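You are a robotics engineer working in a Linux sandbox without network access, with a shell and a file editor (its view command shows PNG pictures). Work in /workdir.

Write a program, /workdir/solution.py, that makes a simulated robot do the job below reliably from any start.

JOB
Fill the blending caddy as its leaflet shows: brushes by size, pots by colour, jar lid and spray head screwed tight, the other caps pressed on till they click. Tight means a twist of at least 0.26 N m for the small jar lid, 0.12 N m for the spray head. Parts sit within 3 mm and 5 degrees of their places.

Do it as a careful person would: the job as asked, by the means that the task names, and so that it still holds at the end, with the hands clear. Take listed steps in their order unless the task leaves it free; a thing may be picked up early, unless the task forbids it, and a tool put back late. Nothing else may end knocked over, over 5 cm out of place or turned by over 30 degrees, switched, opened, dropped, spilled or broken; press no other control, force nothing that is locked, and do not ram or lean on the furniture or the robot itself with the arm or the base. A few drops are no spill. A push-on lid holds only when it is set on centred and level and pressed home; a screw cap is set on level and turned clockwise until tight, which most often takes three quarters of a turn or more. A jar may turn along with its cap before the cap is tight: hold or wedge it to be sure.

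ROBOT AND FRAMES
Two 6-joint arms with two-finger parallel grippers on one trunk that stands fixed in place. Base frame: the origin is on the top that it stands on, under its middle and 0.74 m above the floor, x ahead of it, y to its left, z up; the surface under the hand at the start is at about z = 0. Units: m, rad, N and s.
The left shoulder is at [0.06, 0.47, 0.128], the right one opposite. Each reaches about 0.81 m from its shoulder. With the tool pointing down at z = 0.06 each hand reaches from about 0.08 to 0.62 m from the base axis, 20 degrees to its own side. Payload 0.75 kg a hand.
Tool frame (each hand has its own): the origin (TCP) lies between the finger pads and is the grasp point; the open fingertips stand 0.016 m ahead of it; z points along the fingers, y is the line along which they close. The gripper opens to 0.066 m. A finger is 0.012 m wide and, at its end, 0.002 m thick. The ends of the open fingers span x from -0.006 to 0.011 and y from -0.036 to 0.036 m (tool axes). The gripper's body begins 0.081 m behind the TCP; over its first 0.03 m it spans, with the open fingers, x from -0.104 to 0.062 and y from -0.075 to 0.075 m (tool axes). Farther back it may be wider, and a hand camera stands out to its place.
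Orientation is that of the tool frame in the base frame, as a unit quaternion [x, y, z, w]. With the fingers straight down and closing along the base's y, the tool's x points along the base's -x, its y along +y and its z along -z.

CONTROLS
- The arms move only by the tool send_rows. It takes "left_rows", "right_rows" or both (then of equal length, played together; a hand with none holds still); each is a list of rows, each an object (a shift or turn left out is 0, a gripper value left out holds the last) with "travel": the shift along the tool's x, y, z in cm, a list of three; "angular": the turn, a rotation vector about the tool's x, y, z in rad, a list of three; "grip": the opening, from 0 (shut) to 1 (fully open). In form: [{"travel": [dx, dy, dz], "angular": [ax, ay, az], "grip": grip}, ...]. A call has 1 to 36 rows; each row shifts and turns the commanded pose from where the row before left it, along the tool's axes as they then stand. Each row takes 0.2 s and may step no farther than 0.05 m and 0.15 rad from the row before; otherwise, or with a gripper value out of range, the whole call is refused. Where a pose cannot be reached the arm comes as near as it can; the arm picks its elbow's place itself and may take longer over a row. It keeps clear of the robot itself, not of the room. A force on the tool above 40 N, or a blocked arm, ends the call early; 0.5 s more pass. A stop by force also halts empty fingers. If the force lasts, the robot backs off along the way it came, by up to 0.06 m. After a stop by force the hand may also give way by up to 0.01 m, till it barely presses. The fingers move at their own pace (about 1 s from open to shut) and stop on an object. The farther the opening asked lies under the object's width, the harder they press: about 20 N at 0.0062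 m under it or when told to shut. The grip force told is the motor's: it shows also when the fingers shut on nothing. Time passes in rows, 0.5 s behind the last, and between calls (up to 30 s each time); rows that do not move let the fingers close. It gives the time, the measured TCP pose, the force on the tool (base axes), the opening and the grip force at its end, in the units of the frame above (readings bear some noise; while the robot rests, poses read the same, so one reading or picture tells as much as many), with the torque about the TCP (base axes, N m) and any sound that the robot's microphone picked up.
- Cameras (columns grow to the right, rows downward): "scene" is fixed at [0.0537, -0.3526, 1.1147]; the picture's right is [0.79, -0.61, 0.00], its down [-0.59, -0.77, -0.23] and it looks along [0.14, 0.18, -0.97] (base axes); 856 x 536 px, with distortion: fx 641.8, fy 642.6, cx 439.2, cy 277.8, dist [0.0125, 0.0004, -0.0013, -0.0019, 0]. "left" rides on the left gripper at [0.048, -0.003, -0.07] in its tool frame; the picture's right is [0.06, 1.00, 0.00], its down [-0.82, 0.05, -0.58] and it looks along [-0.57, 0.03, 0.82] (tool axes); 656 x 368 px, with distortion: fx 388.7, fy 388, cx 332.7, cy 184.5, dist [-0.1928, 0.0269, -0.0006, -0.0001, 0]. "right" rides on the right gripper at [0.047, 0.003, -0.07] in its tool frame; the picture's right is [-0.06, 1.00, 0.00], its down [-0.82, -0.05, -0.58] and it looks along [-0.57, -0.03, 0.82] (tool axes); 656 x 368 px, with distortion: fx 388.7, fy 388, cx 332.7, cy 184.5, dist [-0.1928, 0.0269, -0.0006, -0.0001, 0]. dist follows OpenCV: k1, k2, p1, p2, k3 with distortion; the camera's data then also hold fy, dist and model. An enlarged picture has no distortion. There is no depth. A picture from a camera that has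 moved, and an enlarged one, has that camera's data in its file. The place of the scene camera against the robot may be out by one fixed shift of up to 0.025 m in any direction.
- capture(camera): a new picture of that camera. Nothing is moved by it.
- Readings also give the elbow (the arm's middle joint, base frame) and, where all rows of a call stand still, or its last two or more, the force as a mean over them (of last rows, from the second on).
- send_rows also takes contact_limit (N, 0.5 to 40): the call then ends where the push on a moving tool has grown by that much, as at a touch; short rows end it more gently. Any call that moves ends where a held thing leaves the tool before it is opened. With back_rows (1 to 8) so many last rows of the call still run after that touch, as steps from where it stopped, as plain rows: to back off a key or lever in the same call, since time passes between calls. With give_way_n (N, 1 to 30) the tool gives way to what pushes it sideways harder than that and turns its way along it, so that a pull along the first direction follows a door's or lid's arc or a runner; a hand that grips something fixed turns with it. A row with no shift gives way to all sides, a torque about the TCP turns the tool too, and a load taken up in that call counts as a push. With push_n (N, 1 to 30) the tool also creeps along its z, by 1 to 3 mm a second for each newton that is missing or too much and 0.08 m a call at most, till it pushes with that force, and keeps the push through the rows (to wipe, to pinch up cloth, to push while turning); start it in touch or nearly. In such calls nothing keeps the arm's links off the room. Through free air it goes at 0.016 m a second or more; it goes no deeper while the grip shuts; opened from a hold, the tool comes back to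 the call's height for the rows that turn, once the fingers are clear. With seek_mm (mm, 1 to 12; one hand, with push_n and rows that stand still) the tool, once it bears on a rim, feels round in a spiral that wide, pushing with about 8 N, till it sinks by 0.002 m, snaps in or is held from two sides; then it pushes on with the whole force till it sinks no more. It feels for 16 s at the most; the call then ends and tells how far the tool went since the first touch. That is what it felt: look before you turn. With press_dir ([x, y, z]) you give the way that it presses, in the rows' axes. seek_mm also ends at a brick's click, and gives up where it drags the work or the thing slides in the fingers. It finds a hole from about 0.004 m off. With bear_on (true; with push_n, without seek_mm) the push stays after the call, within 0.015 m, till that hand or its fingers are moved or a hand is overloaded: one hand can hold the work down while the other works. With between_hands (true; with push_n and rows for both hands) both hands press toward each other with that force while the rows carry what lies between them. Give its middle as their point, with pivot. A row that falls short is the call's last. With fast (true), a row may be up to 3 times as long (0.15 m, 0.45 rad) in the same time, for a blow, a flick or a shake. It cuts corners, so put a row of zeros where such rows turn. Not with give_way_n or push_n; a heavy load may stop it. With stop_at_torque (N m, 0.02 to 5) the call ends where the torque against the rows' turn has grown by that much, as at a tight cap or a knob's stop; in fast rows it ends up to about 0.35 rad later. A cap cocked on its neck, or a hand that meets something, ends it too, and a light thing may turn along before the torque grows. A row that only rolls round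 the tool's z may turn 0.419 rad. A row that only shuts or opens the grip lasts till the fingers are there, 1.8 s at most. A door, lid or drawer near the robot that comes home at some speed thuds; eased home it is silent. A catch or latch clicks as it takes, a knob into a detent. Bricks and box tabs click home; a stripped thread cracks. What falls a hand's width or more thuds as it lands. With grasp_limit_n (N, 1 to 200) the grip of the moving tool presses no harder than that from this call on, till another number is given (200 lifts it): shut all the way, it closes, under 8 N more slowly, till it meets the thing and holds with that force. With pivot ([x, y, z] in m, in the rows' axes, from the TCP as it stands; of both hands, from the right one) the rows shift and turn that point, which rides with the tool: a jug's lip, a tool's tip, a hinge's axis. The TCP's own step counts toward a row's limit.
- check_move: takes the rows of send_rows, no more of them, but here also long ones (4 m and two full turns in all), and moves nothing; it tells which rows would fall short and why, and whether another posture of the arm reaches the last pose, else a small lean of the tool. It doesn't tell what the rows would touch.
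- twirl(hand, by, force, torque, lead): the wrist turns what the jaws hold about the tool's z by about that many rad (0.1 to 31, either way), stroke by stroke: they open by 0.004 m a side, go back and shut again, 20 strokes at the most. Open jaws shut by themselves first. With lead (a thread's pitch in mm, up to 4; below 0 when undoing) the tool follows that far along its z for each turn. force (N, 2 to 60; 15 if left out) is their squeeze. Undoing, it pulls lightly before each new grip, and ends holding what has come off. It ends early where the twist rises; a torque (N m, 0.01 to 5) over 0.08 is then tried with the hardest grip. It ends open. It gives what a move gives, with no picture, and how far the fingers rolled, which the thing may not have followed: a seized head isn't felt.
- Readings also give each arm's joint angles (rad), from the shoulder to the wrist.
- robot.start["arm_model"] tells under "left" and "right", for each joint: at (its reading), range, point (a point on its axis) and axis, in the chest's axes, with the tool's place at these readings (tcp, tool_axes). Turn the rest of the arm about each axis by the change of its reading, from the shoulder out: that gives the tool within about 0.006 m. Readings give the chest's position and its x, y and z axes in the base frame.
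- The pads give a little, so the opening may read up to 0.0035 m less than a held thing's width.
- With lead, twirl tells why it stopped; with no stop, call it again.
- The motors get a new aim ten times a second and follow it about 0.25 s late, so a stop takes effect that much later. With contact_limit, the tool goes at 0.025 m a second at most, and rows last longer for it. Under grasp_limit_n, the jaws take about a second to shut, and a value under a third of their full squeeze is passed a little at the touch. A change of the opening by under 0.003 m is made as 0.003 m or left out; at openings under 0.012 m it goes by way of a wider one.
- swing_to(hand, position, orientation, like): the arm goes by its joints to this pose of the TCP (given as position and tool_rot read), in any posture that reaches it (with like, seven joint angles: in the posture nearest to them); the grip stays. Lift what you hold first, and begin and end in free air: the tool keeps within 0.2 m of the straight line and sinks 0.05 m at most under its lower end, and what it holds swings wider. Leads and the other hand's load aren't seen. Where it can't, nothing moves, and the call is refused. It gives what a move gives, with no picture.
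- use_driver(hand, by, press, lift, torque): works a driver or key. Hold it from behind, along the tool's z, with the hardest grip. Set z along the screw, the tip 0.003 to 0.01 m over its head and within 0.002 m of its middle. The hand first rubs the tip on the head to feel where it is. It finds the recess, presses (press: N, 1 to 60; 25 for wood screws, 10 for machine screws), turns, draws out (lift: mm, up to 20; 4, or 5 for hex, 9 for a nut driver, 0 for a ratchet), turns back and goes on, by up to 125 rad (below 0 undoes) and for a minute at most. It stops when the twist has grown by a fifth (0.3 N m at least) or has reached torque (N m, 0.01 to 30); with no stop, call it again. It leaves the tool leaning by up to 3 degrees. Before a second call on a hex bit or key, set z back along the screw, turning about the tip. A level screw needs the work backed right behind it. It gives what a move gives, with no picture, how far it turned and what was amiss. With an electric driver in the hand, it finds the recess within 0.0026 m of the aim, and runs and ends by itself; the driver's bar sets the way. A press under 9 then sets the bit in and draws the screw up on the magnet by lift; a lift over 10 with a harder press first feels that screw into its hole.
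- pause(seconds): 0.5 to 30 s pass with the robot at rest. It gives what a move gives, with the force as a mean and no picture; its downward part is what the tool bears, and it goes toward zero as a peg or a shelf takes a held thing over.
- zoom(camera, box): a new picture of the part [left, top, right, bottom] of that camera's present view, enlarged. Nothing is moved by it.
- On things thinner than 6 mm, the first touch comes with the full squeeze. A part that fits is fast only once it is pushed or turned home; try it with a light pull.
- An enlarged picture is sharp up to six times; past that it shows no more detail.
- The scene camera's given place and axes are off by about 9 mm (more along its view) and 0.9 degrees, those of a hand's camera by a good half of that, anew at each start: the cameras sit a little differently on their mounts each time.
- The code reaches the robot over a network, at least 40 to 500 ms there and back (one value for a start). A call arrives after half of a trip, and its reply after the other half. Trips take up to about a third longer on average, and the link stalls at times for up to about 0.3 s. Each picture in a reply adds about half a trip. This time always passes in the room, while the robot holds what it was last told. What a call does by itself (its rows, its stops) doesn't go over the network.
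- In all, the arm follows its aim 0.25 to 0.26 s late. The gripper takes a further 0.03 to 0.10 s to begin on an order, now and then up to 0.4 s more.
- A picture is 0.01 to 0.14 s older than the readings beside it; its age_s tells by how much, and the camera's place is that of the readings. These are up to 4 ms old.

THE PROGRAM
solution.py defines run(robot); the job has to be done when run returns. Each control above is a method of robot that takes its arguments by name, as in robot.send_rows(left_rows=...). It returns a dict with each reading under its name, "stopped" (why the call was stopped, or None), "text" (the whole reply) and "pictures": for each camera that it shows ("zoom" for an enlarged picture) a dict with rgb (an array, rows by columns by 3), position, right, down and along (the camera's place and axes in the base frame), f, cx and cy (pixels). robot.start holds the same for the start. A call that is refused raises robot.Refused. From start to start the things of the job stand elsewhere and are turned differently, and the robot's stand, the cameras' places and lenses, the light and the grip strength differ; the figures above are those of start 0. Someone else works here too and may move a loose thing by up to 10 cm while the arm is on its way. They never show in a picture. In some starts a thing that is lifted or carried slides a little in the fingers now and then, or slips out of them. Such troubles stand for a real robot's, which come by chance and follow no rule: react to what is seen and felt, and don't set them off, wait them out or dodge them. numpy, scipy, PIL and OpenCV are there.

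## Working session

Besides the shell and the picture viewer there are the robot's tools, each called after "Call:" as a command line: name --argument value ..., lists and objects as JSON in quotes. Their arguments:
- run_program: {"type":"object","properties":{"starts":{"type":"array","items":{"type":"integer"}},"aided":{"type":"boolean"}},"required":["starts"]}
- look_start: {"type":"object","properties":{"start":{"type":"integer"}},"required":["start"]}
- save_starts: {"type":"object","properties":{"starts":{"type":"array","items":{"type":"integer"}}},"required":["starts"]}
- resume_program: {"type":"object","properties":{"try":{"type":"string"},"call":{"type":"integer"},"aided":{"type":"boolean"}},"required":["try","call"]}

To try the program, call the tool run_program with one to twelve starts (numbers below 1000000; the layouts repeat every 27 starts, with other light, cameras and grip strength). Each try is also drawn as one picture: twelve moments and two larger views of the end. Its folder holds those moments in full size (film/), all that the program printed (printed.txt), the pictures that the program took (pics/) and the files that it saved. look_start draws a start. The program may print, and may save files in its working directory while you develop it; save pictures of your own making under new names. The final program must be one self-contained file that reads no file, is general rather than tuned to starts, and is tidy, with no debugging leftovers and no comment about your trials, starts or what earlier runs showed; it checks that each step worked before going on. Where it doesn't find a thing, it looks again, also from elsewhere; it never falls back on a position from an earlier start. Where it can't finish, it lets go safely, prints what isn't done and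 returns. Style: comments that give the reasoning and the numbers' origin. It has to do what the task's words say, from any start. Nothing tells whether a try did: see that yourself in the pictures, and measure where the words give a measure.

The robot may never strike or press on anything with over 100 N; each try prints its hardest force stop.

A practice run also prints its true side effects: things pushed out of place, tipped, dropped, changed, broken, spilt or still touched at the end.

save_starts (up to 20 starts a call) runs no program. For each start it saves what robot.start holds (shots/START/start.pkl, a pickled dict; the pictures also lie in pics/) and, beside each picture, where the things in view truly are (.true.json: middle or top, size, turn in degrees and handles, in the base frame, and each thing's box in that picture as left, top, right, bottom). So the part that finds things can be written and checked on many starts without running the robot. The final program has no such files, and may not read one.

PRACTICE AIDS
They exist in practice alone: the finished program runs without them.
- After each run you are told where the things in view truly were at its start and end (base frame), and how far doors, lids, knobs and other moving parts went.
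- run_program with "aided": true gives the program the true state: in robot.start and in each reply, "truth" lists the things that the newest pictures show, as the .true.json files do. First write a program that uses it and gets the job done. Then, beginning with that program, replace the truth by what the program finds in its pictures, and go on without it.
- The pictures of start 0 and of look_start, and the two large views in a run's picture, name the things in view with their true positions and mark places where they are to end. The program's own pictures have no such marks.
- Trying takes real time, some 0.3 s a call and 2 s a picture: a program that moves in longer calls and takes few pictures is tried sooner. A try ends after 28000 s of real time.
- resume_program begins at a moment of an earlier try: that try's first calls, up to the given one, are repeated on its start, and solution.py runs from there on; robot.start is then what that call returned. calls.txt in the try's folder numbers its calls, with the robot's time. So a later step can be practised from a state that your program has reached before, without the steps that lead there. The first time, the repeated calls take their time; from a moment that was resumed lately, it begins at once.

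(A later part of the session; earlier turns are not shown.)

```bash
cd /workdir; cat src/10_head.py src/20_arm.py src/30_view.py
```

```text
"""Fill the blending caddy as its leaflet shows."""
import contextlib
import itertools

import cv2
import numpy as np
from scipy.optimize import least_squares
from scipy.spatial.transform import Rotation

MM = 1e-3
DEG = np.pi / 180
X, Y, Z = np.eye(3)


class Trouble(Exception):
    """A step did not work out; the text says what was seen or felt."""


# ------------------------------------------------------------------------------------------------
# Poses are 4 x 4 matrices. Nearly everything takes stacks of them, so that many are tried at once.
# ------------------------------------------------------------------------------------------------

def shift(offset):
    offset = np.asarray(offset, float)
    pose = np.broadcast_to(np.eye(4), offset.shape[:-1] + (4, 4)).copy()
    pose[..., :3, 3] = offset
    return pose


def turn(axis, angle):
    """Turn about the x, y or z axis (axis = 0, 1, 2)."""
    angle = np.asarray(angle, float)
    pose = shift(np.zeros(angle.shape + (3,)))
    a, b = (axis + 1) % 3, (axis + 2) % 3
    pose[..., a, a] = pose[..., b, b] = np.cos(angle)
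    pose[..., b, a] = np.sin(angle)
    pose[..., a, b] = -np.sin(angle)
    return pose


def twist(vector):
    """Pose from a rotation vector followed by a shift (six numbers)."""
    vector = np.asarray(vector, float)
    pose = shift(vector[..., 3:])
    pose[..., :3, :3] = Rotation.from_rotvec(vector[..., :3].reshape(-1, 3)).as_matrix().reshape(
        vector.shape[:-1] + (3, 3))
    return pose


def untwist(pose):
    turns = Rotation.from_matrix(pose[..., :3, :3].reshape(-1, 3, 3)).as_rotvec()
    return np.concatenate([turns.reshape(pose.shape[:-2] + (3,)), pose[..., :3, 3]], -1)


def inverse(pose):
    back = np.zeros_like(pose)
    back[..., :3, :3] = np.swapaxes(pose[..., :3, :3], -1, -2)
    back[..., :3, 3] = -(back[..., :3, :3] @ pose[..., :3, 3:])[..., 0]
    back[..., 3, 3] = 1
    return back


def moved(pose, points):
    """Points (n x 3) carried by one pose or by each of a stack."""
    return points @ np.swapaxes(pose[..., :3, :3], -1, -2) + pose[..., None, :3, 3]


def spot(pose, point):
    return pose[..., :3, :3] @ np.asarray(point, float) + pose[..., :3, 3]


def length(vector):
    return np.linalg.norm(vector, axis=-1)


def unit(vector):
    return vector / (length(vector)[..., None] + 1e-12)


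def angle_between(a, b):
    return np.arctan2(length(np.cross(a, b)), np.sum(a * b, -1))


def swing(a, b):
    """The shortest turn that takes direction a to direction b."""
    vector = unit(np.cross(a, b)) * angle_between(a, b)[..., None]
    return twist(np.concatenate([vector, 0 * vector], -1))


def about(point, pose):
    """The same turn, made about a point."""
    return shift(point) @ pose @ shift(-np.asarray(point))


def heading(vector):
    return np.arctan2(vector[..., 1], vector[..., 0])


def wrapped(angle):
    return (angle + np.pi) % (2 * np.pi) - np.pi


def grid(*axes):
    """All combinations of the given values, one per row."""
    return np.stack(np.meshgrid(*axes, indexing='ij'), -1).reshape(-1, len(axes)).astype(float)


def circle(count):
    angles = np.arange(count) * 2 * np.pi / count
    return np.c_[np.cos(angles), np.sin(angles), 0 * angles]


# ------------------------------------------------------------------------------------------------
# The arms
# ------------------------------------------------------------------------------------------------

# Link lengths and joint ranges of robot.start["arm_model"], for joint angles of zero with upper
# arm, forearm and hand all pointing up.
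UPPER_ARM = np.array([0.05955, 0, 0.3])
FOREARM = 0.3
HAND = shift([0, 0, 0.1997]) @ twist([0, -0.0008, -0.0008, 0, 0, 0])
JOINT_LOW = np.array([-3.054, -1.815, 0.035, -3.054, 0.2, -3.054])  # wrist kept bent one way
JOINT_HIGH = np.array([3.054, 1.221, 3.106, 3.054, 2.199, 3.054])
JOINT_RESERVE = 0.05    # the command leads a joint by up to 0.04 rad and has to stay in range too
FULL_OPENING = 0.066

# Mass (kg), link number and centre of the moving links, as published for this make of arm.
LINK_MASSES = [(0.79, 1, [0.02, 0, 0.2]), (0.74, 3, [0, 0, 0.16]),
               (0.115, 4, [0, 0, 0.04]), (0.6, 5, [-0.012, 0, 0.11])]
# How far each joint gives way per N m, and how far friction lets it trail its command (rad; at
# the shoulder more with the load). Measured by approaching poses from both sides.
GIVE = np.array([4.3, 2.7, 3.5, 11.5, 9.5, 38]) * 1e-3
FRICTION_LAG = np.array([4.5, 6, 7.3, 2.3, 2, 4.5]) * 1e-3
FRICTION_LAG_PER_LOAD = np.array([0, 0.85, 0, 0, 0, 0]) * 1e-3
MAX_ROWS = 36


def link_frames(angles):
    """The frame behind each of the six joints and that of the tool, from the shoulder."""
    waist = turn(2, angles[..., 0])
    upper = waist @ turn(1, angles[..., 1])
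    elbow = upper @ shift(UPPER_ARM) @ turn(1, angles[..., 2])
    fore = elbow @ turn(2, angles[..., 3])
    wrist = fore @ shift(FOREARM * Z) @ turn(1, angles[..., 4])
    roll = wrist @ turn(2, angles[..., 5])
    return np.stack([waist, upper, elbow, fore, wrist, roll, roll @ HAND], -3)


def joint_axes(frames):
    """A point on each joint's axis, and the axis."""
    axes = [frames[..., joint, :3, axis] for joint, axis in enumerate((2, 1, 1, 2, 1, 2))]
    return frames[..., :6, :3, 3], np.stack(axes, -2)


def joint_torques(frames, point, force, moment=0 * Z):
    """What a force at a point and a moment amount to at each joint."""
    pivots, axes = joint_axes(frames)
    return np.sum(axes * (np.cross(point[..., None, :] - pivots, force) + moment), -1)


def weight_torques(frames):
    return sum(joint_torques(frames, spot(frames[..., link, :, :], centre), -9.81 * mass * Z)
               * (np.arange(6) <= link) for mass, link, centre in LINK_MASSES)


def solve_angles(tool):
    """Joint angles, elbow up, for a tool pose from the shoulder; NaN where it is out of reach."""
    roll = tool @ inverse(HAND)
    wrist = roll[..., :3, 3]
    upper, kink = length(UPPER_ARM), np.arctan2(UPPER_ARM[0], UPPER_ARM[2])
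    cosine = (length(wrist) ** 2 - upper ** 2 - FOREARM ** 2) / (2 * upper * FOREARM)
    bend = np.arccos(np.clip(cosine, -1, 1))
    waist = heading(wrist)
    shoulder = (np.arctan2(length(wrist[..., :2]), wrist[..., 2]) - kink
                - np.arctan2(FOREARM * np.sin(bend), upper + FOREARM * np.cos(bend)))
    rest = inverse(turn(2, waist) @ turn(1, shoulder + bend + kink)) @ roll
    angles = np.stack([waist, shoulder, bend + kink, heading(rest[..., :3, 2]),
                       np.arccos(np.clip(rest[..., 2, 2], -1, 1)),
                       np.arctan2(rest[..., 2, 1], -rest[..., 2, 0])], -1)
    # Nearly stretched (under 0.35 rad of bend), the arm can no longer be steered along its length.
    return np.where(bend[..., None] > 0.35, angles, np.nan)


def span(a, b):
    """About how far the hand's outermost parts move between two postures, in metres."""
    return length((a - b) * [0.5, 0.5, 0.4, 0.22, 0.22, 0.11])


class Arm:
    """One arm, steered by its true joint angles.

    The motors' readings are off by constant angles, and the joints sag and trail their command.
    Calibration gives the first, and the second is added to every command. What is left is a
    scatter of about 0.5 mm at the end of each move, which only short, guided steps get below.
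    """

    # Expected size of what calibration finds: joint offsets, flexing per N m at shoulder and
    # elbow, the camera on its mount (turn, shift) and the arm on the table (turn, shift).
    SPREAD = np.r_[[0.04] * 6, [0.001] * 2, [0.008] * 3, [0.006] * 3, [0.002] * 3, [0.003] * 3]

    def __init__(self, robot, name):
        self.robot, self.name = robot, name
        side = 1 if name == 'left' else -1
        self.shoulder = shift([0.06, 0.47 * side, 0.128])
        self.signs = np.array([-side, 1, 1, -side, 1, -side])    # the left arm is a mirror image
        self.held = None            # the part in the fingers
        self.hold = None            # the tool's pose in the part's frame, as it was meant to be
        self.grasp = None           # the part's pose in the tool frame, as it was last seen
        self.sent = None            # the commanded pose, which the rows are relative to
        self.sides = np.zeros(6)    # the way each joint last moved
        self.trim = np.zeros(6)     # what the command lacked at the last fine move
        self.white = None           # the colour of the bare table in this arm's camera
        self.text = ''
        self.calibrate(np.zeros(len(self.SPREAD)))
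        self.take_readings(robot.start)
        self.goal = self.angles
        self.lens = Lens(robot.start['pictures'][name])
        self.stated_mount = inverse(self.stated_tool(self.readings)) @ self.lens.pose

    # -- geometry --

    def calibrate(self, errors):
        self.errors = errors
        self.offsets = errors[:6]
        self.flex = np.r_[0, errors[6:8], 0, 0, 0]
        self.mount_error = twist(errors[8:14])
        self.base = self.shoulder @ twist(errors[14:20])

    def true_angles(self, readings):
        angles = readings + self.offsets
        return angles + self.flex * weight_torques(link_frames(angles))

    def tool_at(self, angles):
        return self.base @ link_frames(angles)[..., 6, :, :]

    def stated_tool(self, readings):
        return self.shoulder @ link_frames(readings)[..., 6, :, :]

    def in_range(self, angles):
        readings = angles - self.offsets
        return np.all((readings > JOINT_LOW + JOINT_RESERVE) & (readings < JOINT_HIGH - JOINT_RESERVE), -1)

    def angles_for(self, tool):
        """True joint angles for true tool poses; NaN where the arm cannot take them."""
        angles = solve_angles(inverse(self.base) @ tool)
        angles = wrapped(angles - self.offsets) + self.offsets
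        return np.where(self.in_range(angles)[..., None], angles, np.nan)

    @property
    def angles(self):
        return self.true_angles(self.readings)

    @property
    def tool(self):
        return self.tool_at(self.angles)

    @property
    def mount(self):
        return self.stated_mount @ self.mount_error

    # -- talking to the robot --

    def take_readings(self, reply):
        """Joint readings come in steps of 0.1 degree; the TCP's 0.1 mm steps sharpen them."""
        coarse = np.array(reply[self.name + '_joint angles'])[[0, 1, 3, 4, 5, 6]] * self.signs
        frames = self.shoulder @ link_frames(coarse)
        pivots, axes = joint_axes(frames)
        lever = np.cross(axes, frames[6, :3, 3] - pivots).T
        miss = np.array(reply[self.name + '_position']) - frames[6, :3, 3]
        self.readings = coarse + lever.T @ np.linalg.solve(lever @ lever.T + 0.06 ** 2 * np.eye(3), miss)
        self.opening = reply[self.name + '_gripper_width']
        self.force = np.array(reply[self.name + '_ft_force'])
        self.moment = np.array(reply[self.name + '_moment'])

    def commands(self, path, sides, load=None):
        """Motor commands that bring the joints to these angles and let the tool bear a load."""
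        frames = link_frames(path)
        weight = weight_torques(frames)
        torque = -weight
        if load is not None:
            torque = torque + joint_torques(frames, frames[..., 6, :3, 3], load[:3], load[3:])
        lag = sides * (FRICTION_LAG + FRICTION_LAG_PER_LOAD * abs(torque))
        return path - self.offsets - self.flex * weight + GIVE * torque + lag + self.trim

    def take_hold(self):
        """Command the pose that the arm is in. After a stop the commanded pose isn't known."""
        command = self.commands(self.angles, 0 * self.sides)
        pose = self.stated_tool(command)
        like = np.insert(command * self.signs, 2, 0)
        try:
            reply = self.robot.swing_to(hand=self.name, position=pose[:3, 3].tolist(), like=like.tolist(),
                                        orientation=Rotation.from_matrix(pose[:3, :3]).as_quat().tolist())
        except self.robot.Refused as refusal:
            raise Trouble(f'the {self.name} arm takes no command: {refusal}')
        self.sent = pose
        self.take_readings(reply)

    def send(self, commands, grips=None, **options):
        """Send motor commands, one per row."""
        if self.sent is None:
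            self.take_hold()
        self.send_poses(self.stated_tool(commands), grips, **options)

    def send_poses(self, poses, grips=None, **options):
        """Send tool poses as the robot reckons them, in as many calls as it takes."""
        rows, last = [], self.sent
        for index, pose in enumerate(poses):
            step = untwist(inverse(last) @ pose)
            pieces = int(max(length(step[:3]) / 0.148, length(step[3:]) / 0.049)) + 1
            for piece in range(1, pieces + 1):
                part = untwist(inverse(twist(step * (piece - 1) / pieces)) @ twist(step * piece / pieces))
                rows.append({'travel': (part[3:] * 100).tolist(), 'angular': part[:3].tolist()})
                if grips is not None:
                    rows[-1]['grip'] = float(np.clip(grips[index] / FULL_OPENING, 0, 1))
            last = pose
        for first in range(0, len(rows), MAX_ROWS):
            self.sent = None
            reply = self.robot.send_rows(**{self.name + '_rows': rows[first:first + MAX_ROWS]}, **options)
            self.take_readings(reply)
            self.text = reply['text']
            if reply['stopped']:
                raise Trouble(f'the {self.name} arm was stopped: {reply["stopped"]}')
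        self.sent = last

    # -- moving --

    def timed(self, path, speed):
        """One set of angles per row along a path, starting and ending gently."""
        steps = untwist(inverse(self.tool_at(path[:-1])) @ self.tool_at(path[1:]))
        rows = np.max([length(steps[:, 3:]) / 0.035, length(steps[:, :3]) / 0.135,
                       abs(np.diff(path, axis=0)).max(1) / 0.16], 0) / speed
        along = np.r_[0, np.cumsum(rows + 1e-9)]
        count = int(np.ceil(along[-1] + min(2, along[-1])))
        pace = np.minimum(np.minimum(np.arange(1, count + 1), np.arange(count, 0, -1)), 3)
        marks = np.cumsum(pace) / pace.sum() * along[-1]
        return np.stack([np.interp(marks, along, column) for column in path.T], 1)

    def follow(self, *legs, speed=1.0, opening=None, load=None, free=True):
        """Go along paths in joint space, slowing down between them. A free move has to arrive."""
        anchor = self.angles
        path = np.vstack([self.timed(leg, speed) for leg in legs])
        self.trim = self.trim * np.exp(-span(anchor, path[-1]) / 0.1)
        sides = []
        for angles in path:
            going = abs(angles - anchor) > 0.003    # less than that is within the scatter
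            self.sides = np.where(going, np.sign(angles - anchor), self.sides)
            anchor = np.where(going, angles, anchor)
            sides.append(self.sides)
        self.goal = path[-1]
        self.send(self.commands(path, np.array(sides), load), None if opening is None else [opening] * len(path))
< truncated lines 351-394 >
...=3, press_dir=down.tolist())
        print('   seek', reply['stopped'], [l for l in reply['text'].split('\n') if 'went' in l or 'heard' in l])
        self.take_readings(reply)
        self.text, self.sent, self.goal = reply['text'], None, self.angles

    def roll(self, angle):
        """Turn the last joint alone. It tells the moment against that turn, with the joint's friction."""
        steps = np.linspace(0, angle, int(abs(angle) / 0.14) + 2)[1:]
        self.send_poses(self.sent @ turn(2, steps))
        self.goal = self.angles
        return -np.sign(angle) * self.moment @ self.stated_tool(self.readings)[:3, 2]

    def grip(self, opening, **options):
        """Move the fingers only, and wait for them."""
        if self.sent is None:
            self.take_hold()
        row = {'grip': float(np.clip(opening / FULL_OPENING, 0, 1))}
        reply = self.robot.send_rows(**{self.name + '_rows': [row]}, **options)
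        self.take_readings(reply)
        self.text = reply['text']
        if reply['stopped']:
            self.sent = None


# ------------------------------------------------------------------------------------------------
# Pictures, and fitting the edges of a known shape to them
# ------------------------------------------------------------------------------------------------

def stated_camera(picture):
    pose = shift(picture['position'])
    left, _, right = np.linalg.svd(np.array([picture['right'], picture['down'], picture['along']]).T)
    pose[:3, :3] = left @ right
    return pose


def finger_section(z, opening):
    """The x range and the inner and outer y of a finger, a wedge, at this z of the tool frame."""
    back = 0.016 - z
    return (-0.004 - 0.213 * back, 0.009 + 0.373 * back,
            opening / 2, opening / 2 + np.minimum(0.002 + 0.386 * back, 0.024))


class Lens:
    """What a camera shows from a pose."""

    def __init__(self, picture):
        self.size = np.array(picture['rgb'].shape[1::-1])
        self.focal = np.array([picture['f'], picture.get('fy', picture['f'])])
        self.centre = np.array([picture['cx'], picture['cy']])
        self.dist = picture.get('dist', [0] * 5)
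        self.pose = stated_camera(picture)

    @property
    def eye(self):
        return self.pose[:3, 3]

    def pixels(self, points):
        """Pixel and depth of points of the world. Far outside the picture the lens model is capped."""
        local = (points - self.eye) @ self.pose[:3, :3]
        depth = local[..., 2]
        x, y = (local[..., axis] / np.maximum(depth, 1e-4) for axis in (0, 1))
        k1, k2, p1, p2, _ = self.dist
        r2 = np.minimum(x * x + y * y, 2.2)
        gain = 1 + k1 * r2 + k2 * r2 * r2
        skew = 2 * np.clip(p1 * y + p2 * x, -0.01, 0.01)
        bent = np.stack([x * (gain + skew) + p2 * r2, y * (gain + skew) + p1 * r2], -1)
        return np.clip(self.centre + self.focal * bent, -2e4, 2e4), depth

    def on_level(self, pixels, height):
        """The points at a height that these pixels show."""
        matrix = np.array([[self.focal[0], 0, self.centre[0]], [0, self.focal[1], self.centre[1]], [0, 0, 1]])
        flat = cv2.undistortPointsIter(np.array(pixels, float).reshape(-1, 1, 2), matrix, np.array(self.dist, float),
                                       None, None, (cv2.TERM_CRITERIA_COUNT, 30, 0))[:, 0]
        rays = np.c_[flat, np.ones(len(flat))] @ self.pose[:3, :3].T
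        return self.eye + rays * ((height - self.eye[2]) / rays[:, 2:])


class View(Lens):
    """A picture of a hand camera, with the true place of the camera."""

    def __init__(self, picture, arm):
        super().__init__(picture)
        self.rgb = np.ascontiguousarray(picture['rgb'][..., :3])
        self.stated = self.pose
        self.arm, self.readings, self.opening = arm, arm.readings, arm.opening
        self.place()

    def place(self):
        """Work out the camera's true pose from the arm's present calibration."""
        arm = self.arm
        self.pose = (arm.tool_at(arm.true_angles(self.readings)) @ inverse(arm.stated_tool(self.readings))
                     @ self.stated @ arm.mount_error)
        self.tool = self.pose @ inverse(arm.mount)
        self.fingers = np.zeros(self.rgb.shape[:2], np.uint8)
        # Each finger in slices, its outer face narrower than its inner one, and the slide behind it.
        slices = [[[x, y, z + MM] for y, top in ((inner - 0.6 * MM + 0.06 * (0.016 - z), high), (outer, 0.0124 - 0.21 * z))
                   for x in (low - MM, top + MM)]
                  for z in np.linspace(0.016, -0.056, 7) for low, high, inner, outer in [finger_section(z, self.opening)]]
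        bodies = [np.vstack(pair) for pair in zip(slices, slices[1:])]
        bodies.append(grid([-0.02, 0.0285], self.opening / 2 + np.linspace(0.01, 0.06, 6), [-0.06, -0.045]))
        for side, body in itertools.product((-1, 1), bodies):
            self.paint(self.fingers, moved(self.tool, body * [1, side, 1]), 1)

    def paint(self, canvas, points, value):
        """Fill the outline of a convex body."""
        pixels, depth = self.pixels(points)
        if np.sum(depth > 0.005) > 2:
            cv2.fillConvexPoly(canvas, cv2.convexHull(np.rint(pixels[depth > 0.005]).astype(np.int32)), value)

    def lookup(self, image, pixels):
        index = np.clip(np.rint(pixels).astype(int), 0, self.size - 1)
        return image[index[..., 1], index[..., 0]]

    def shows(self, pixels):
        """Whether pixels lie in the picture and beside the fingers."""
        return np.all((pixels > 2) & (pixels < self.size - 3), -1) & (self.lookup(self.fingers, pixels) == 0)

    def nearest(self, bodies):
        """A rough depth picture of convex bodies, each given by points on it."""
        depth = np.full(self.rgb.shape[:2], 9, np.float32)
        ranges = [float(self.pixels(points.mean(0))[1]) for points in bodies]
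        for index in np.argsort(ranges)[::-1]:
            self.paint(depth, bodies[index], ranges[index])
        return cv2.erode(depth, np.ones((5, 5), np.uint8))

    def smooth(self, blur):
        """The picture with the bare table as a grey of 170, whatever the camera's gain and cast."""
        return cv2.GaussianBlur(self.rgb * (170 / self.arm.white).astype(np.float32), (0, 0), blur)


def sample(image, pixels):
    """Values of an image between its pixels."""
    flat = pixels.reshape(-1, 2).astype(np.float32)
    flat = np.vstack([flat, np.zeros((-len(flat) % 1024, 2), np.float32)]).reshape(-1, 1024, 2)
    values = cv2.remap(image, flat, None, cv2.INTER_LINEAR, borderMode=cv2.BORDER_REPLICATE)
    return values.reshape((-1,) + image.shape[2:])[:pixels.size // 2].reshape(pixels.shape[:-1] + image.shape[2:])


class Edges:
    """Points on the edges of a shape, with the edge's direction there.

    sense is 1 where the picture has to be darker on the left of the edge, and 0 where it may be
    either. group tells the edges apart.
    """

    def __init__(self, pieces):
        self.points = np.vstack([piece[0] for piece in pieces])
        self.along = np.vstack([np.broadcast_to(piece[1], np.shape(piece[0])) for piece in pieces])
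        self.sense = np.concatenate([np.full(len(piece[0]), piece[2]) for piece in pieces])
        self.group = np.concatenate([np.full(len(piece[0]), index) for index, piece in enumerate(pieces)])

    def only(self, keep):
        self.points, self.along = self.points[keep], self.along[keep]
        self.sense, self.group = self.sense[keep], self.group[keep]
        return self

    def seen_from(self, view, pose, depths=None):
        """Pixels, the direction across the edge in the picture, and which points are in sight."""
        pixels, depth = view.pixels(moved(pose, self.points))
        ahead = unit(view.pixels(moved(pose, self.points + 1e-4 * self.along))[0] - pixels)
        visible = view.shows(pixels) & (depth > 0.02)
        if depths is not None:
            visible &= view.lookup(depths, pixels) > depth
        return pixels, np.stack([-ahead[..., 1], ahead[..., 0]], -1), visible


def contrast(before, after, sense):
    """How much of an edge lies between two colours, whatever the brightness of the picture."""
    change = (after - before) / (0.5 * (after + before).mean(-1, keepdims=True) + 20)
    return np.where(sense > 0, change.mean(-1), np.sqrt(np.mean(change ** 2, -1)))


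def score_poses(view, edges, poses, blur, depths=None):
    """For each pose, how many of the edge points lie on an edge of the picture."""
    image = view.smooth(blur)
    scores = []
    for first in range(0, len(poses), 1000):
        pixels, across, visible = edges.seen_from(view, poses[first:first + 1000], depths)
        strength = contrast(sample(image, pixels - blur * across), sample(image, pixels + blur * across),
                            edges.sense)
        scores.append(np.sum(np.tanh(strength / 0.1) * visible, 1))
    return np.concatenate(scores)


class Fit:
    """The pose of a shape that puts its edges on those of some pictures.

    spread says how far the pose may be from the one expected: turns about and shifts along the
    axes of a frame, the shape's own if none is given. reaches (pixels) go from coarse to fine.
    """

    def __init__(self, views, shape, pose, spread, reaches=(6, 3, 2, 1.5), expected=None, blockers=(), frame=None):
        self.pose = pose
        expected = pose if expected is None else expected
        carry = np.eye(4) if frame is None else inverse(expected) @ frame
        ways = untwist(carry @ twist(np.diag(spread) * 1e-3) @ inverse(carry)) * 1e3
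        prior = np.linalg.inv(ways.T @ ways + 1e-12 * np.eye(6))
        sights = [(view, view.smooth(0.7), view.nearest(blockers) if len(blockers) else None) for view in views]
        for reach in reaches:
            found = [self.search(view, image, depths, shape, reach) for view, image, depths in sights]
            slope, offsets, strengths, _ = (np.concatenate(part) for part in zip(*found))
            drift = untwist(inverse(expected) @ self.pose)
            step = np.zeros(6)
            for width in np.geomspace(reach, max(reach / 4, 0.5), 6):
                misses = offsets - (slope @ step)[:, None]
                merit = np.tanh(strengths / 0.08) / (1 + (misses / width) ** 2) ** 2
                pick = np.arange(len(merit)), merit.argmax(1)
                # Edges are found to about half a pixel. Their errors are much alike along an edge,
                # so that any number of points counts for no more than 20 a picture.
                weights = merit[pick] / 0.5 ** 2 / (1 + merit[pick].sum() / (20 * len(views)))
                self.information = slope.T @ (slope * weights[:, None])
                step = np.linalg.solve(self.information + prior, slope.T @ (weights * offsets[pick]) - prior @ drift)
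            self.pose = self.pose @ twist(step)
        # A point counts as a hit as far as it lies on a clear edge with no much clearer one beside it.
        found = [self.search(view, image, depths, shape, 5) for view, image, depths in sights]
        _, offsets, strengths, self.groups = (np.concatenate(part) for part in zip(*found))
        here = np.max(strengths * np.clip(2 - abs(offsets) / 0.8, 0, 1), 1, initial=0)
        self.hits = np.tanh(here / 0.04) * np.minimum(here / (0.6 * strengths[:, 0] + 1e-9), 1)
        self.count = self.hits.sum()
        self.share = self.count / max(len(self.hits), 1)
        self.covariance = np.linalg.inv(self.information + prior)

    def search(self, view, image, depths, shape, reach):
        """Look across each edge for the three clearest changes of colour."""
        edges = shape.edges(spot(inverse(self.pose), view.eye))
        pixels, across, visible = edges.seen_from(view, self.pose, depths)
        points, pixels, across = edges.points[visible], pixels[visible], across[visible]
        if not len(points):
            return np.zeros((0, 6)), np.zeros((0, 3)), np.zeros((0, 3)), np.zeros(0, int)
        gradient = np.stack([np.sum((view.pixels(moved(self.pose, points + 1e-5 * axis))[0] - pixels) * across, 1)
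                             for axis in np.eye(3)], 1) / 1e-5
        steps = np.arange(-reach - 1.5, reach + 1.6, 0.5)
        line = pixels[:, None] + steps[:, None] * across[:, None]
        aside = across[:, None, ::-1] * [1, -1]
        colours = sum(sample(image, line + side * aside) for side in (-1.2, 0, 1.2)) / 3
        strength = contrast(colours[:, :-2], colours[:, 2:], edges.sense[visible, None])
        before, peak, after = strength[:, :-2], strength[:, 1:-1], strength[:, 2:]
        offsets = steps[2:-2] + 0.25 * (after - before) / np.maximum(2 * peak - before - after, 1e-6)
        floor = np.maximum(0.018, 0.2 * strength.max(1, keepdims=True))
        peak = np.where((peak >= before) & (peak > after) & (peak > floor), peak, 0)
        best = np.argsort(-peak, 1)[:, :3]
        strengths = np.take_along_axis(peak, best, 1)
        return (np.c_[np.cross(points, gradient), gradient], np.take_along_axis(offsets, best, 1) * (strengths > 0),
                strengths, edges.group[visible])


def fit_around(views, shape, pose, frame, offsets, spread, blockers=()):
    """Fit a shape that may be further off than Fit can see: try it at many offsets (turns and shifts
    in a frame) and refine the likeliest. Another pose has to match clearly better than the given one."""
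    poses = frame @ twist(offsets) @ inverse(frame) @ pose
    ends = moved(poses, np.array([shape.bottom * Z, shape.top * Z, 0.02 * X]))
    scores = sum(score_poses(view, shape.edges(spot(inverse(pose), view.eye)), poses, 3,
                             view.nearest(blockers) if len(blockers) else None) for view in views)
    scores *= 1 - 0.1 * length(offsets / (abs(offsets).max(0) + 1e-9))
    best = Fit(views, shape, pose, spread, (10, 6, 4, 3, 2), blockers=blockers, frame=frame)
    bar = 1.08 * best.count + 2
    for _ in range(3):
        index = scores.argmax()
        scores[length(ends - ends[index]).max(1) < 4 * MM] = -np.inf
        fit = Fit(views, shape, poses[index], 2 * np.array(spread), (6, 4, 3, 2), blockers=blockers, frame=frame)
        if fit.count > bar:
            best, bar = fit, fit.count
    return best


class Plan:
    """A level piece of the world, to redraw pictures on as if seen from straight above."""

    def __init__(self, low, high, step):
        self.low, self.step = np.array(low, float), step
        xs, ys = (np.arange(a, b, step) for a, b in zip(low, high))
        self.shape = len(xs), len(ys)
        self.cells = grid(xs, ys).reshape(self.shape + (2,))

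    def redraw(self, view, height):
        """The picture on the plane at this height, and where it shows that plane."""
        pixels, depth = view.pixels(np.dstack([self.cells, np.full(self.shape, height)]))
        image = cv2.remap(view.smooth(0.5), pixels.astype(np.float32), None, cv2.INTER_LINEAR)
        return image, view.shows(pixels) & (depth > 0.02)
```

```bash
cd /workdir; sed -n 232,285p src/20_arm.py; cat src/40_shapes.py
```

```text
        for angles in path:
            going = abs(angles - anchor) > 0.003    # less than that is within the scatter
            self.sides = np.where(going, np.sign(angles - anchor), self.sides)
            anchor = np.where(going, angles, anchor)
            sides.append(self.sides)
        self.goal = path[-1]
        self.send(self.commands(path, np.array(sides), load), None if opening is None else [opening] * len(path))
        if free and span(self.angles, self.goal) > 0.015:
            self.sent = None
            raise Trouble(f'the {self.name} arm fell short by {span(self.angles, self.goal):.3f} m')

    def guide(self, pose, touching=False, load=None):
        """One short step that also makes up for what the last one missed. It tells how far the
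        tool stays above the pose. Where it may touch something, height is not made up for."""
        now, aim = self.angles, self.tool_at(self.goal)
        if touching:
            aim[2, 3] = self.tool[2, 3]
        aim, goal = self.angles_for(np.array([aim, pose]))
        if np.isnan([aim, goal]).any():
            raise Trouble(f'the {self.name} arm is at the end of its reach')
        # Gain and ramp were tuned on the arm: they leave about 0.5 mm after four steps.
        self.trim = self.trim + 0.45 * (aim - now)
        self.sides = np.clip((goal - now) / 0.002, -1, 1)
        self.goal = goal
        self.send(self.commands(goal[None], self.sides, load))
        return self.tool[2, 3] - pose[2, 3]

    def ease(self, angles):
        """1 for postures well within the arm's ranges, down to 0 where it is hard to steer."""
        readings = angles - self.offsets
        spare = np.minimum(readings - JOINT_LOW, JOINT_HIGH - readings) - [0, 0, 0.5, 0, 0, 0]
        return np.clip(spare / [0.3, 0.3, 0.5, 0.3, 0.35, 0.3], 0, 1).min(-1)

    def line(self, *poses, start=None):
        """The joint path that takes the tool straight from pose to pose."""
        start = self.angles if start is None else start
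        tools, last = [], self.tool_at(start)
        for pose in poses:
            step = untwist(inverse(last) @ pose)
            count = int(max(length(step[:3]) / 0.03, length(step[3:]) / 0.006)) + 1
            tools.append(last @ twist(np.arange(1, count + 1)[:, None] / count * step))
            last = pose
        path = np.vstack([start, self.angles_for(np.concatenate(tools))])
        if not abs(np.diff(path, axis=0)).max() < 0.35:
            raise Trouble(f'the {self.name} arm cannot go straight there')
        return path

    def seek(self):
        """Let the tool feel round for a hole in a small spiral, pressing down lightly."""
        down = -self.tool[2, :3]
        reply = self.robot.send_rows(**{self.name + '_rows': [{}, {}]}, push_n=8, seek_mm=3, press_dir=down.tolist())
        print('   seek', reply['stopped'], [l for l in reply['text'].split('\n') if 'went' in l or 'heard' in l])
        self.take_readings(reply)
        self.text, self.sent, self.goal = reply['text'], None, self.angles
# ------------------------------------------------------------------------------------------------
# The caddy and its parts. Sizes were measured in close pictures and are given in millimetres.
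# ------------------------------------------------------------------------------------------------

def ring_edge(centre, radius, sense=0, spacing=4 * MM):
    around = circle(max(14, int(2 * np.pi * radius / spacing)))
    return np.asarray(centre) + radius * around, np.cross(Z, around), sense


def straight_edge(start, end, spacing=4 * MM):
    start, end = np.asarray(start, float), np.asarray(end, float)
    count = max(2, int(length(end - start) / spacing))
    return start + (np.arange(count)[:, None] + 0.5) / count * (end - start), unit(end - start), 0


def frame_edges(half_x, half_y, z, spacing):
    corners = np.array([[-1, -1, 1], [1, -1, 1], [1, 1, 1], [-1, 1, 1]]) * [half_x, half_y, z]
    return [straight_edge(a, b, spacing) for a, b in zip(corners, np.roll(corners, 1, 0))]


class Solid:
    """A box, or a cylinder along its z, by the pose of its middle and its half sizes."""

    def __init__(self, pose, half, cylinder=False):
        self.pose, self.half, self.cylinder = pose, np.array(half, float), cylinder
        base = circle(12) if cylinder else grid([-1, 1], [-1, 1], [0])
        self.corners = moved(pose, np.vstack([base + Z, base - Z]) * self.half)
        self.low, self.high = self.corners.min(0), self.corners.max(0)

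    def distance(self, points):
        local = abs((points - self.pose[:3, 3]) @ self.pose[:3, :3])
        if self.cylinder:
            local = np.stack([length(local[..., :2]), local[..., 2]], -1)
        beyond = local - self.half[-local.shape[-1]:]
        return length(np.maximum(beyond, 0)) + np.minimum(beyond.max(-1), 0)

    def at(self, pose):
        return Solid(pose @ self.pose, self.half, self.cylinder)

    def balls(self):
        """Balls (x, y, z, radius) at most 16 mm apart that stand for it when it is carried."""
        xs, ys, zs = (np.linspace(-half, half, int(half / 0.008) + 2) for half in self.half)
        points = np.vstack([circle(10) * self.half + z * Z for z in zs]) if self.cylinder else grid(xs, ys, zs)
        return np.c_[moved(self.pose, points), np.full(len(points), 0.5 * MM)]


def box(pose, low, high):
    low, high = np.array(low, float), np.array(high, float)
    return Solid(pose @ shift((low + high) / 2), (high - low) / 2)


def rod(start, end, radius):
    start, end = np.array(start, float), np.array(end, float)
    return Solid(shift((start + end) / 2) @ swing(Z, end - start + 1e-9), [radius, radius, length(end - start) / 2], True)


PAD = np.array([2.5, 0, 11]) * MM    # where the fingers bear on a part, in the tool frame


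def holds(heights, leans, rolls=(0,)):
    """Tool poses that pinch a part on its z axis at a height, leaning away from that axis (deg).

    With a negative lean the camera is on the upper side of the hand.
    """
    height, lean, roll = grid(heights, leans, rolls).T
    return turn(2, roll * DEG) @ shift(height[:, None] * MM * Z) @ turn(1, np.pi - lean * DEG) @ shift(-PAD)


def rim_holds(leans):
    """The same for flat parts: the lowest corner of the fingertips stays 2.5 mm above their foot."""
    return np.vstack([holds([2.5 + 5 * np.cos(lean * DEG) + 6.5 * abs(np.sin(lean * DEG))], [lean]) for lean in leans])


class Turned:
    """A round part along its z.

    outline lists radius and height from the bottom up, and for a flattened part its half thickness
    along y. rings are the circles that show on it, or in it through a mouth of some radius. It is
    held where it is width wide.
    """

    spins = np.arange(24) * 15 * DEG    # turns about its z that change nothing
    rests = np.eye(4)[None]             # the poses in which it can be left on the table

    def __init__(self, outline, rings, width, grips, spacing=2, mouth=0):
        self.outline = np.array([(*row, row[0])[:3] for row in outline]) * MM
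        self.rings, self.spacing = np.array(rings) * MM, spacing * MM
        self.width, self.holds, self.mouth = width * MM, grips, mouth * MM
        self.radius, self.bottom, self.top = self.outline[:, 0].max(), self.outline[0, 1], self.outline[-1, 1]
        self.bulk = [Solid(shift((a[1] + b[1]) / 2 * Z), [radius, thickness, (b[1] - a[1]) / 2], thickness == radius)
                     for a, b in zip(self.outline, self.outline[1:]) if b[1] > a[1]
                     for radius, _, thickness in [np.maximum(a, b)]]

    def section(self, z):
        """Half width and half thickness at a height."""
        return np.stack([np.interp(z, self.outline[:, 1], self.outline[:, axis]) for axis in (0, 2)], -1)

    def hides(self, points, eye):
        """Whether the body lies between points and the eye."""
        rays = points[:, None] + np.geomspace(MM, 0.08, 24)[:, None] * unit(eye - points)[:, None]
        inside = length(rays[..., :2] / (self.section(rays[..., 2]) - 0.15 * MM)) < 1
        hidden = np.any(inside & (rays[..., 2] > self.bottom) & (rays[..., 2] < self.top), 1)
        if self.mouth and eye[2] > self.top:
            exits = points + (eye - points) * (self.top - points[:, 2:]) / (eye[2] - points[:, 2:])
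            inner = length(points[:, :2]) < self.section(points[:, 2])[:, 0] - 0.7 * MM
            hidden &= ~(inner & (length(exits[:, :2]) < self.mouth))
        return hidden

    def pieces(self, eye):
        pieces = []
        for radius, z in self.rings:
            points, along, sense = ring_edge(z * Z, radius, 0, self.spacing)
            flatten = [1, self.section(z)[1] / self.section(z)[0], 1]
            pieces.append((points * flatten, unit(along * flatten), sense))
        for (r0, z0, t0), (r1, z1, t1) in zip(self.outline, self.outline[1:]):
            # A cone's outline runs where its surface is edge-on to the eye.
            seen = eye[:2] * [1, (r0 + r1) / (t0 + t1)]
            cosine = (r0 + (r1 - r0) / (z1 - z0 + 1e-9) * (eye[2] - z0)) / length(seen)
            if z1 - z0 > 2 * MM and abs(cosine) < 0.97:
                for angle in heading(seen) + np.array([-1, 1]) * np.arccos(cosine):
                    out = np.array([np.cos(angle), np.sin(angle), 1])
                    pieces.append(straight_edge(out * [r0, t0, z0], out * [r1, t1, z1], self.spacing))
        return pieces

    def edges(self, eye):
        edges = Edges(self.pieces(eye))
        return edges.only(~self.hides(edges.points, eye))


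class Brush(Turned):
    """From the tip of the handle up to the bristles, with its flat along x."""

    spins = np.array([0, np.pi])

    def __init__(self, handle, neck, head, long):
        outline = [(2, 0), (3, 3), (handle, 57), (handle, 110), (neck, 152, min(neck, 0.85 * handle)),
                   (0.96 * head, 173, 3.5), (0.96 * head, 188, 3), (head, long, 1.5)]
        # Held on the round part of the handle, between the two rails of its rack.
        grips = holds([112], [-75, -65, -55, 55, 65, 75], [60, 70, 80, 90, 100, 110, 120])
        super().__init__(outline, [(2, 0), (neck, 152), (0.96 * head, 188), (head, long)], 2 * handle, grips, 3)


class Capped(Turned):
    """A vessel with its screw cap on at a height, held by the cap."""

    def __init__(self, vessel, cap, height):
        lower = [row for row in vessel.outline / MM if row[1] < height]
        upper = [row + height * Y for row in cap.outline / MM if row[1] >= 0]
        upper = upper[np.argmax([row[0] for row in upper]):]
        rings = [ring for ring in vessel.rings / MM if ring[1] < height]
        rings += [ring + [0, height] for ring in cap.rings / MM if ring[1] >= 0]
        super().__init__(lower + [[lower[-1][0], height]] + upper, rings, cap.width / MM,
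                         shift(height * MM * Z) @ cap.holds)
        self.height, self.foot = height * MM, vessel.width


class Squeezed:
    """A thin-walled part as it looks between the fingers: narrower along its y by a factor."""

    def __init__(self, shape, factor):
        self.shape, self.scale = shape, np.array([1, factor, 1])
        self.bottom, self.top = shape.bottom, shape.top

    def edges(self, eye):
        edges = self.shape.edges(eye / self.scale)
        edges.points, edges.along = edges.points * self.scale, unit(edges.along * self.scale)
        return edges


class Caddy:
    """The caddy's frame lies under its middle: x along the rows, y from the pots to the brushes."""

    TOP, FLOOR = 25.6 * MM, 12 * MM
    HALF = np.array([145, 97, 12.8]) * MM
    # x, y and radius of each part's hole, as the leaflet assigns them
    HOLES = {name: np.array(hole) * MM for name, hole in {
        'white pot': (-99, -65, 20), 'teal pot': (-33, -65, 20),
        'blue pot': (33, -65, 20), 'purple pot': (99, -65, 20),
        'bottle': (-90, 3, 19), 'jar': (0, 3, 25), 'cup': (90, 3, 25),
        'white brush': (-95, 75, 5.7), 'green brush': (-57, 75, 5.7), 'blue brush': (-15, 75, 5.7),
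        'red brush': (34, 75, 5.7), 'black brush': (90, 75, 5.7)}.items()}
    POSTS = np.array([[-128, 75, 0], [128, 75, 0]]) * MM
    SHOULDER, PIN_TOP = 74 * MM, 89.5 * MM

    def __init__(self):
        # A dark hole looks 0.33 mm smaller in radius than it is.
        pieces = [ring_edge([x, y, self.TOP], radius - 0.33 * MM, 1, 3 * MM) for x, y, radius in self.HOLES.values()]
        self.outline = Edges(pieces + frame_edges(*self.HALF[:2], self.TOP, 10 * MM))
        self.bulk = [Solid(shift(self.HALF * Z), self.HALF)] + [
            rod(post + low * Z, post + high * Z, radius) for post in self.POSTS
            for low, high, radius in ((self.TOP, self.SHOULDER, 8 * MM), (self.SHOULDER, self.PIN_TOP, 4 * MM))]

    def edges(self, eye):
        return self.outline


class Bridge:
    """Its frame lies under its middle, and on the caddy it is turned like the caddy's."""

    HALF = np.array([142, 17, 5]) * MM
    HOLES = np.array([(-128, 4.8), (-95, 6.2), (-57, 7.2), (-15, 8.2), (34, 9.2), (90, 10.2), (128, 4.8)]) * MM
    spins, width, bottom, top = np.zeros(1), 34 * MM, 0, 10 * MM

    def __init__(self):
        self.outline = Edges([ring_edge([x, 0, self.top], radius, 0, 2 * MM) for x, radius in self.HOLES]
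                             + frame_edges(self.HALF[0], 16.8 * MM, self.top, 4 * MM))
        self.bulk = [Solid(shift(self.HALF * Z), self.HALF)]
        grips = rim_holds([0, -15, 15, -30, 30])
        self.holds = np.vstack([grips, turn(2, np.pi) @ grips])

    def edges(self, eye):
        return self.outline


UPRIGHT = [0, -10, 10, -20, 20, -30, 30, -40, 40]
ANY_WAY = UPRIGHT + [-50, 50, -60, 60, -70, 70, -80, 80]
CADDY, BRIDGE = Caddy(), Bridge()
POT = Turned([(19, 0), (19, 43.8)], [(19, 0), (19, 11.6), (19, 32.4), (19, 43.8), (17.65, 43.8)],
             38, holds([31], UPRIGHT))
POT_LID = Turned([(21.45, 0), (21.45, 11.3)], [(21.45, 0), (21.4, 11.3)], 43, rim_holds(UPRIGHT[:7]))
JAR_LID = Turned([(23.6, 0), (23.6, 12.8)], [(23.6, 0), (23.6, 12.8)], 47.2, rim_holds(UPRIGHT[:7]))
CUP = Turned([(23.5, 0), (28, 66)], [(23.5, 0), (22.2, 3), (28, 66)], 54.5, holds([52], UPRIGHT), mouth=26)
JAR = Turned([(24, 0), (24, 43), (20.4, 49.5), (20.4, 62)], [(24, 0), (22.4, 2), (24, 18.3), (24, 40.3), (20.4, 62)],
             48, holds([35], UPRIGHT), mouth=18.5)
BOTTLE = Turned([(18, 0), (18, 48.3), (10.1, 58), (10.1, 73.7)], [(18, 0), (16.9, 2), (18, 48.3), (10.1, 73.7), (8.9, 73.7)],
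                36, holds([39], UPRIGHT), mouth=8.6)
# The spray head's frame lies at the lower rim of its collar, with the dip tube below it.
SPRAY_HEAD = Turned([(1.85, -48), (1.85, 0), (13.7, 0), (13.7, 19.7), (8.6, 19.7), (8.6, 31), (7.5, 31), (7.5, 47.8)],
                    [(1.85, -48), (13.7, 0), (13.7, 19.7), (8.6, 31), (7, 47.8)], 27.4, holds([11], ANY_WAY), 1.5)
OVERCAP = Turned([(10.8, 0), (10.7, 32)], [(10.8, 0), (10.7, 32)], 21.5, holds([19], ANY_WAY), 1.5)
CAPPED = {JAR_LID: Capped(JAR, JAR_LID, 53.4), SPRAY_HEAD: Capped(BOTTLE, SPRAY_HEAD, 58.5)}
# The spray head lies on the edges of its collar and its top, which tilts it by 13 degrees.
COMPASS = turn(2, np.arange(8) * 135 * DEG)
SPRAY_HEAD.rests = COMPASS @ shift(17.8 * MM * Z) @ turn(1, 103 * DEG)
OVERCAP.rests = np.vstack([OVERCAP.rests, COMPASS @ shift([-16 * MM, 0, 11 * MM]) @ turn(1, 90 * DEG)])
# Radius of the handle, half widths at the ferrule and at the bristles, and length.
BRUSHES = {'black': Brush(8.7, 13.1, 25.8, 225), 'red': Brush(7.8, 10, 20, 219.5), 'blue': Brush(6.8, 6.6, 12.8, 213.5),
           'green': Brush(5.9, 4.9, 9.7, 211.5), 'white': Brush(5.1, 4.3, 6.4, 209)}


class Part:
    """A part and its seat in the caddy's frame. gates are the heights over the seat at which it
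    has to pass into a hole or over a rim. Once in, it comes to rest no higher than rest."""

    def __init__(self, name, shape, place, height, gates, rest=3.5, tight=0):
        self.name, self.shape, self.tight = name, shape, tight
        self.seat = shift([place[0], place[1], height])
        self.gates, self.rest = np.array(gates) * MM, rest * MM
        self.pose = None        # while it isn't known where it is
        self.seated = False

    def solids(self):
        return [] if self.pose is None else [solid.at(self.pose) for solid in self.shape.bulk]


def leaflet_parts():
    """All parts, in the order of the leaflet's steps."""
    holes, floor = CADDY.HOLES, CADDY.FLOOR
    colours = ['purple', 'blue', 'teal', 'white']
    parts = [Part('bridge', BRIDGE, CADDY.POSTS.mean(0), CADDY.SHOULDER, [15.5])]
    parts += [Part(colour + ' brush', shape, holes[colour + ' brush'], floor, [72, 13.6], 7)
              for colour, shape in BRUSHES.items()]
    parts += [Part(name, shape, holes[name], floor, [13.6]) for name, shape in (('cup', CUP), ('jar', JAR), ('bottle', BOTTLE))]
    parts += [Part('jar lid', JAR_LID, holes['jar'], 65.4 * MM, [8.6], 5.5, 0.26),
              Part('spray head', SPRAY_HEAD, holes['bottle'], 69 * MM, [65, 17], 6.5, 0.12),
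              Part('overcap', OVERCAP, holes['bottle'], 88.7 * MM, [28, 11.3], 7)]
    parts += [Part(colour + ' pot', POT, holes[colour + ' pot'], floor, [13.6]) for colour in colours]
    parts += [Part(colour + ' lid', POT_LID, holes[colour + ' pot'], 47.3 * MM, [8.7], 5.5) for colour in colours]
    return {part.name: part for part in parts}
```

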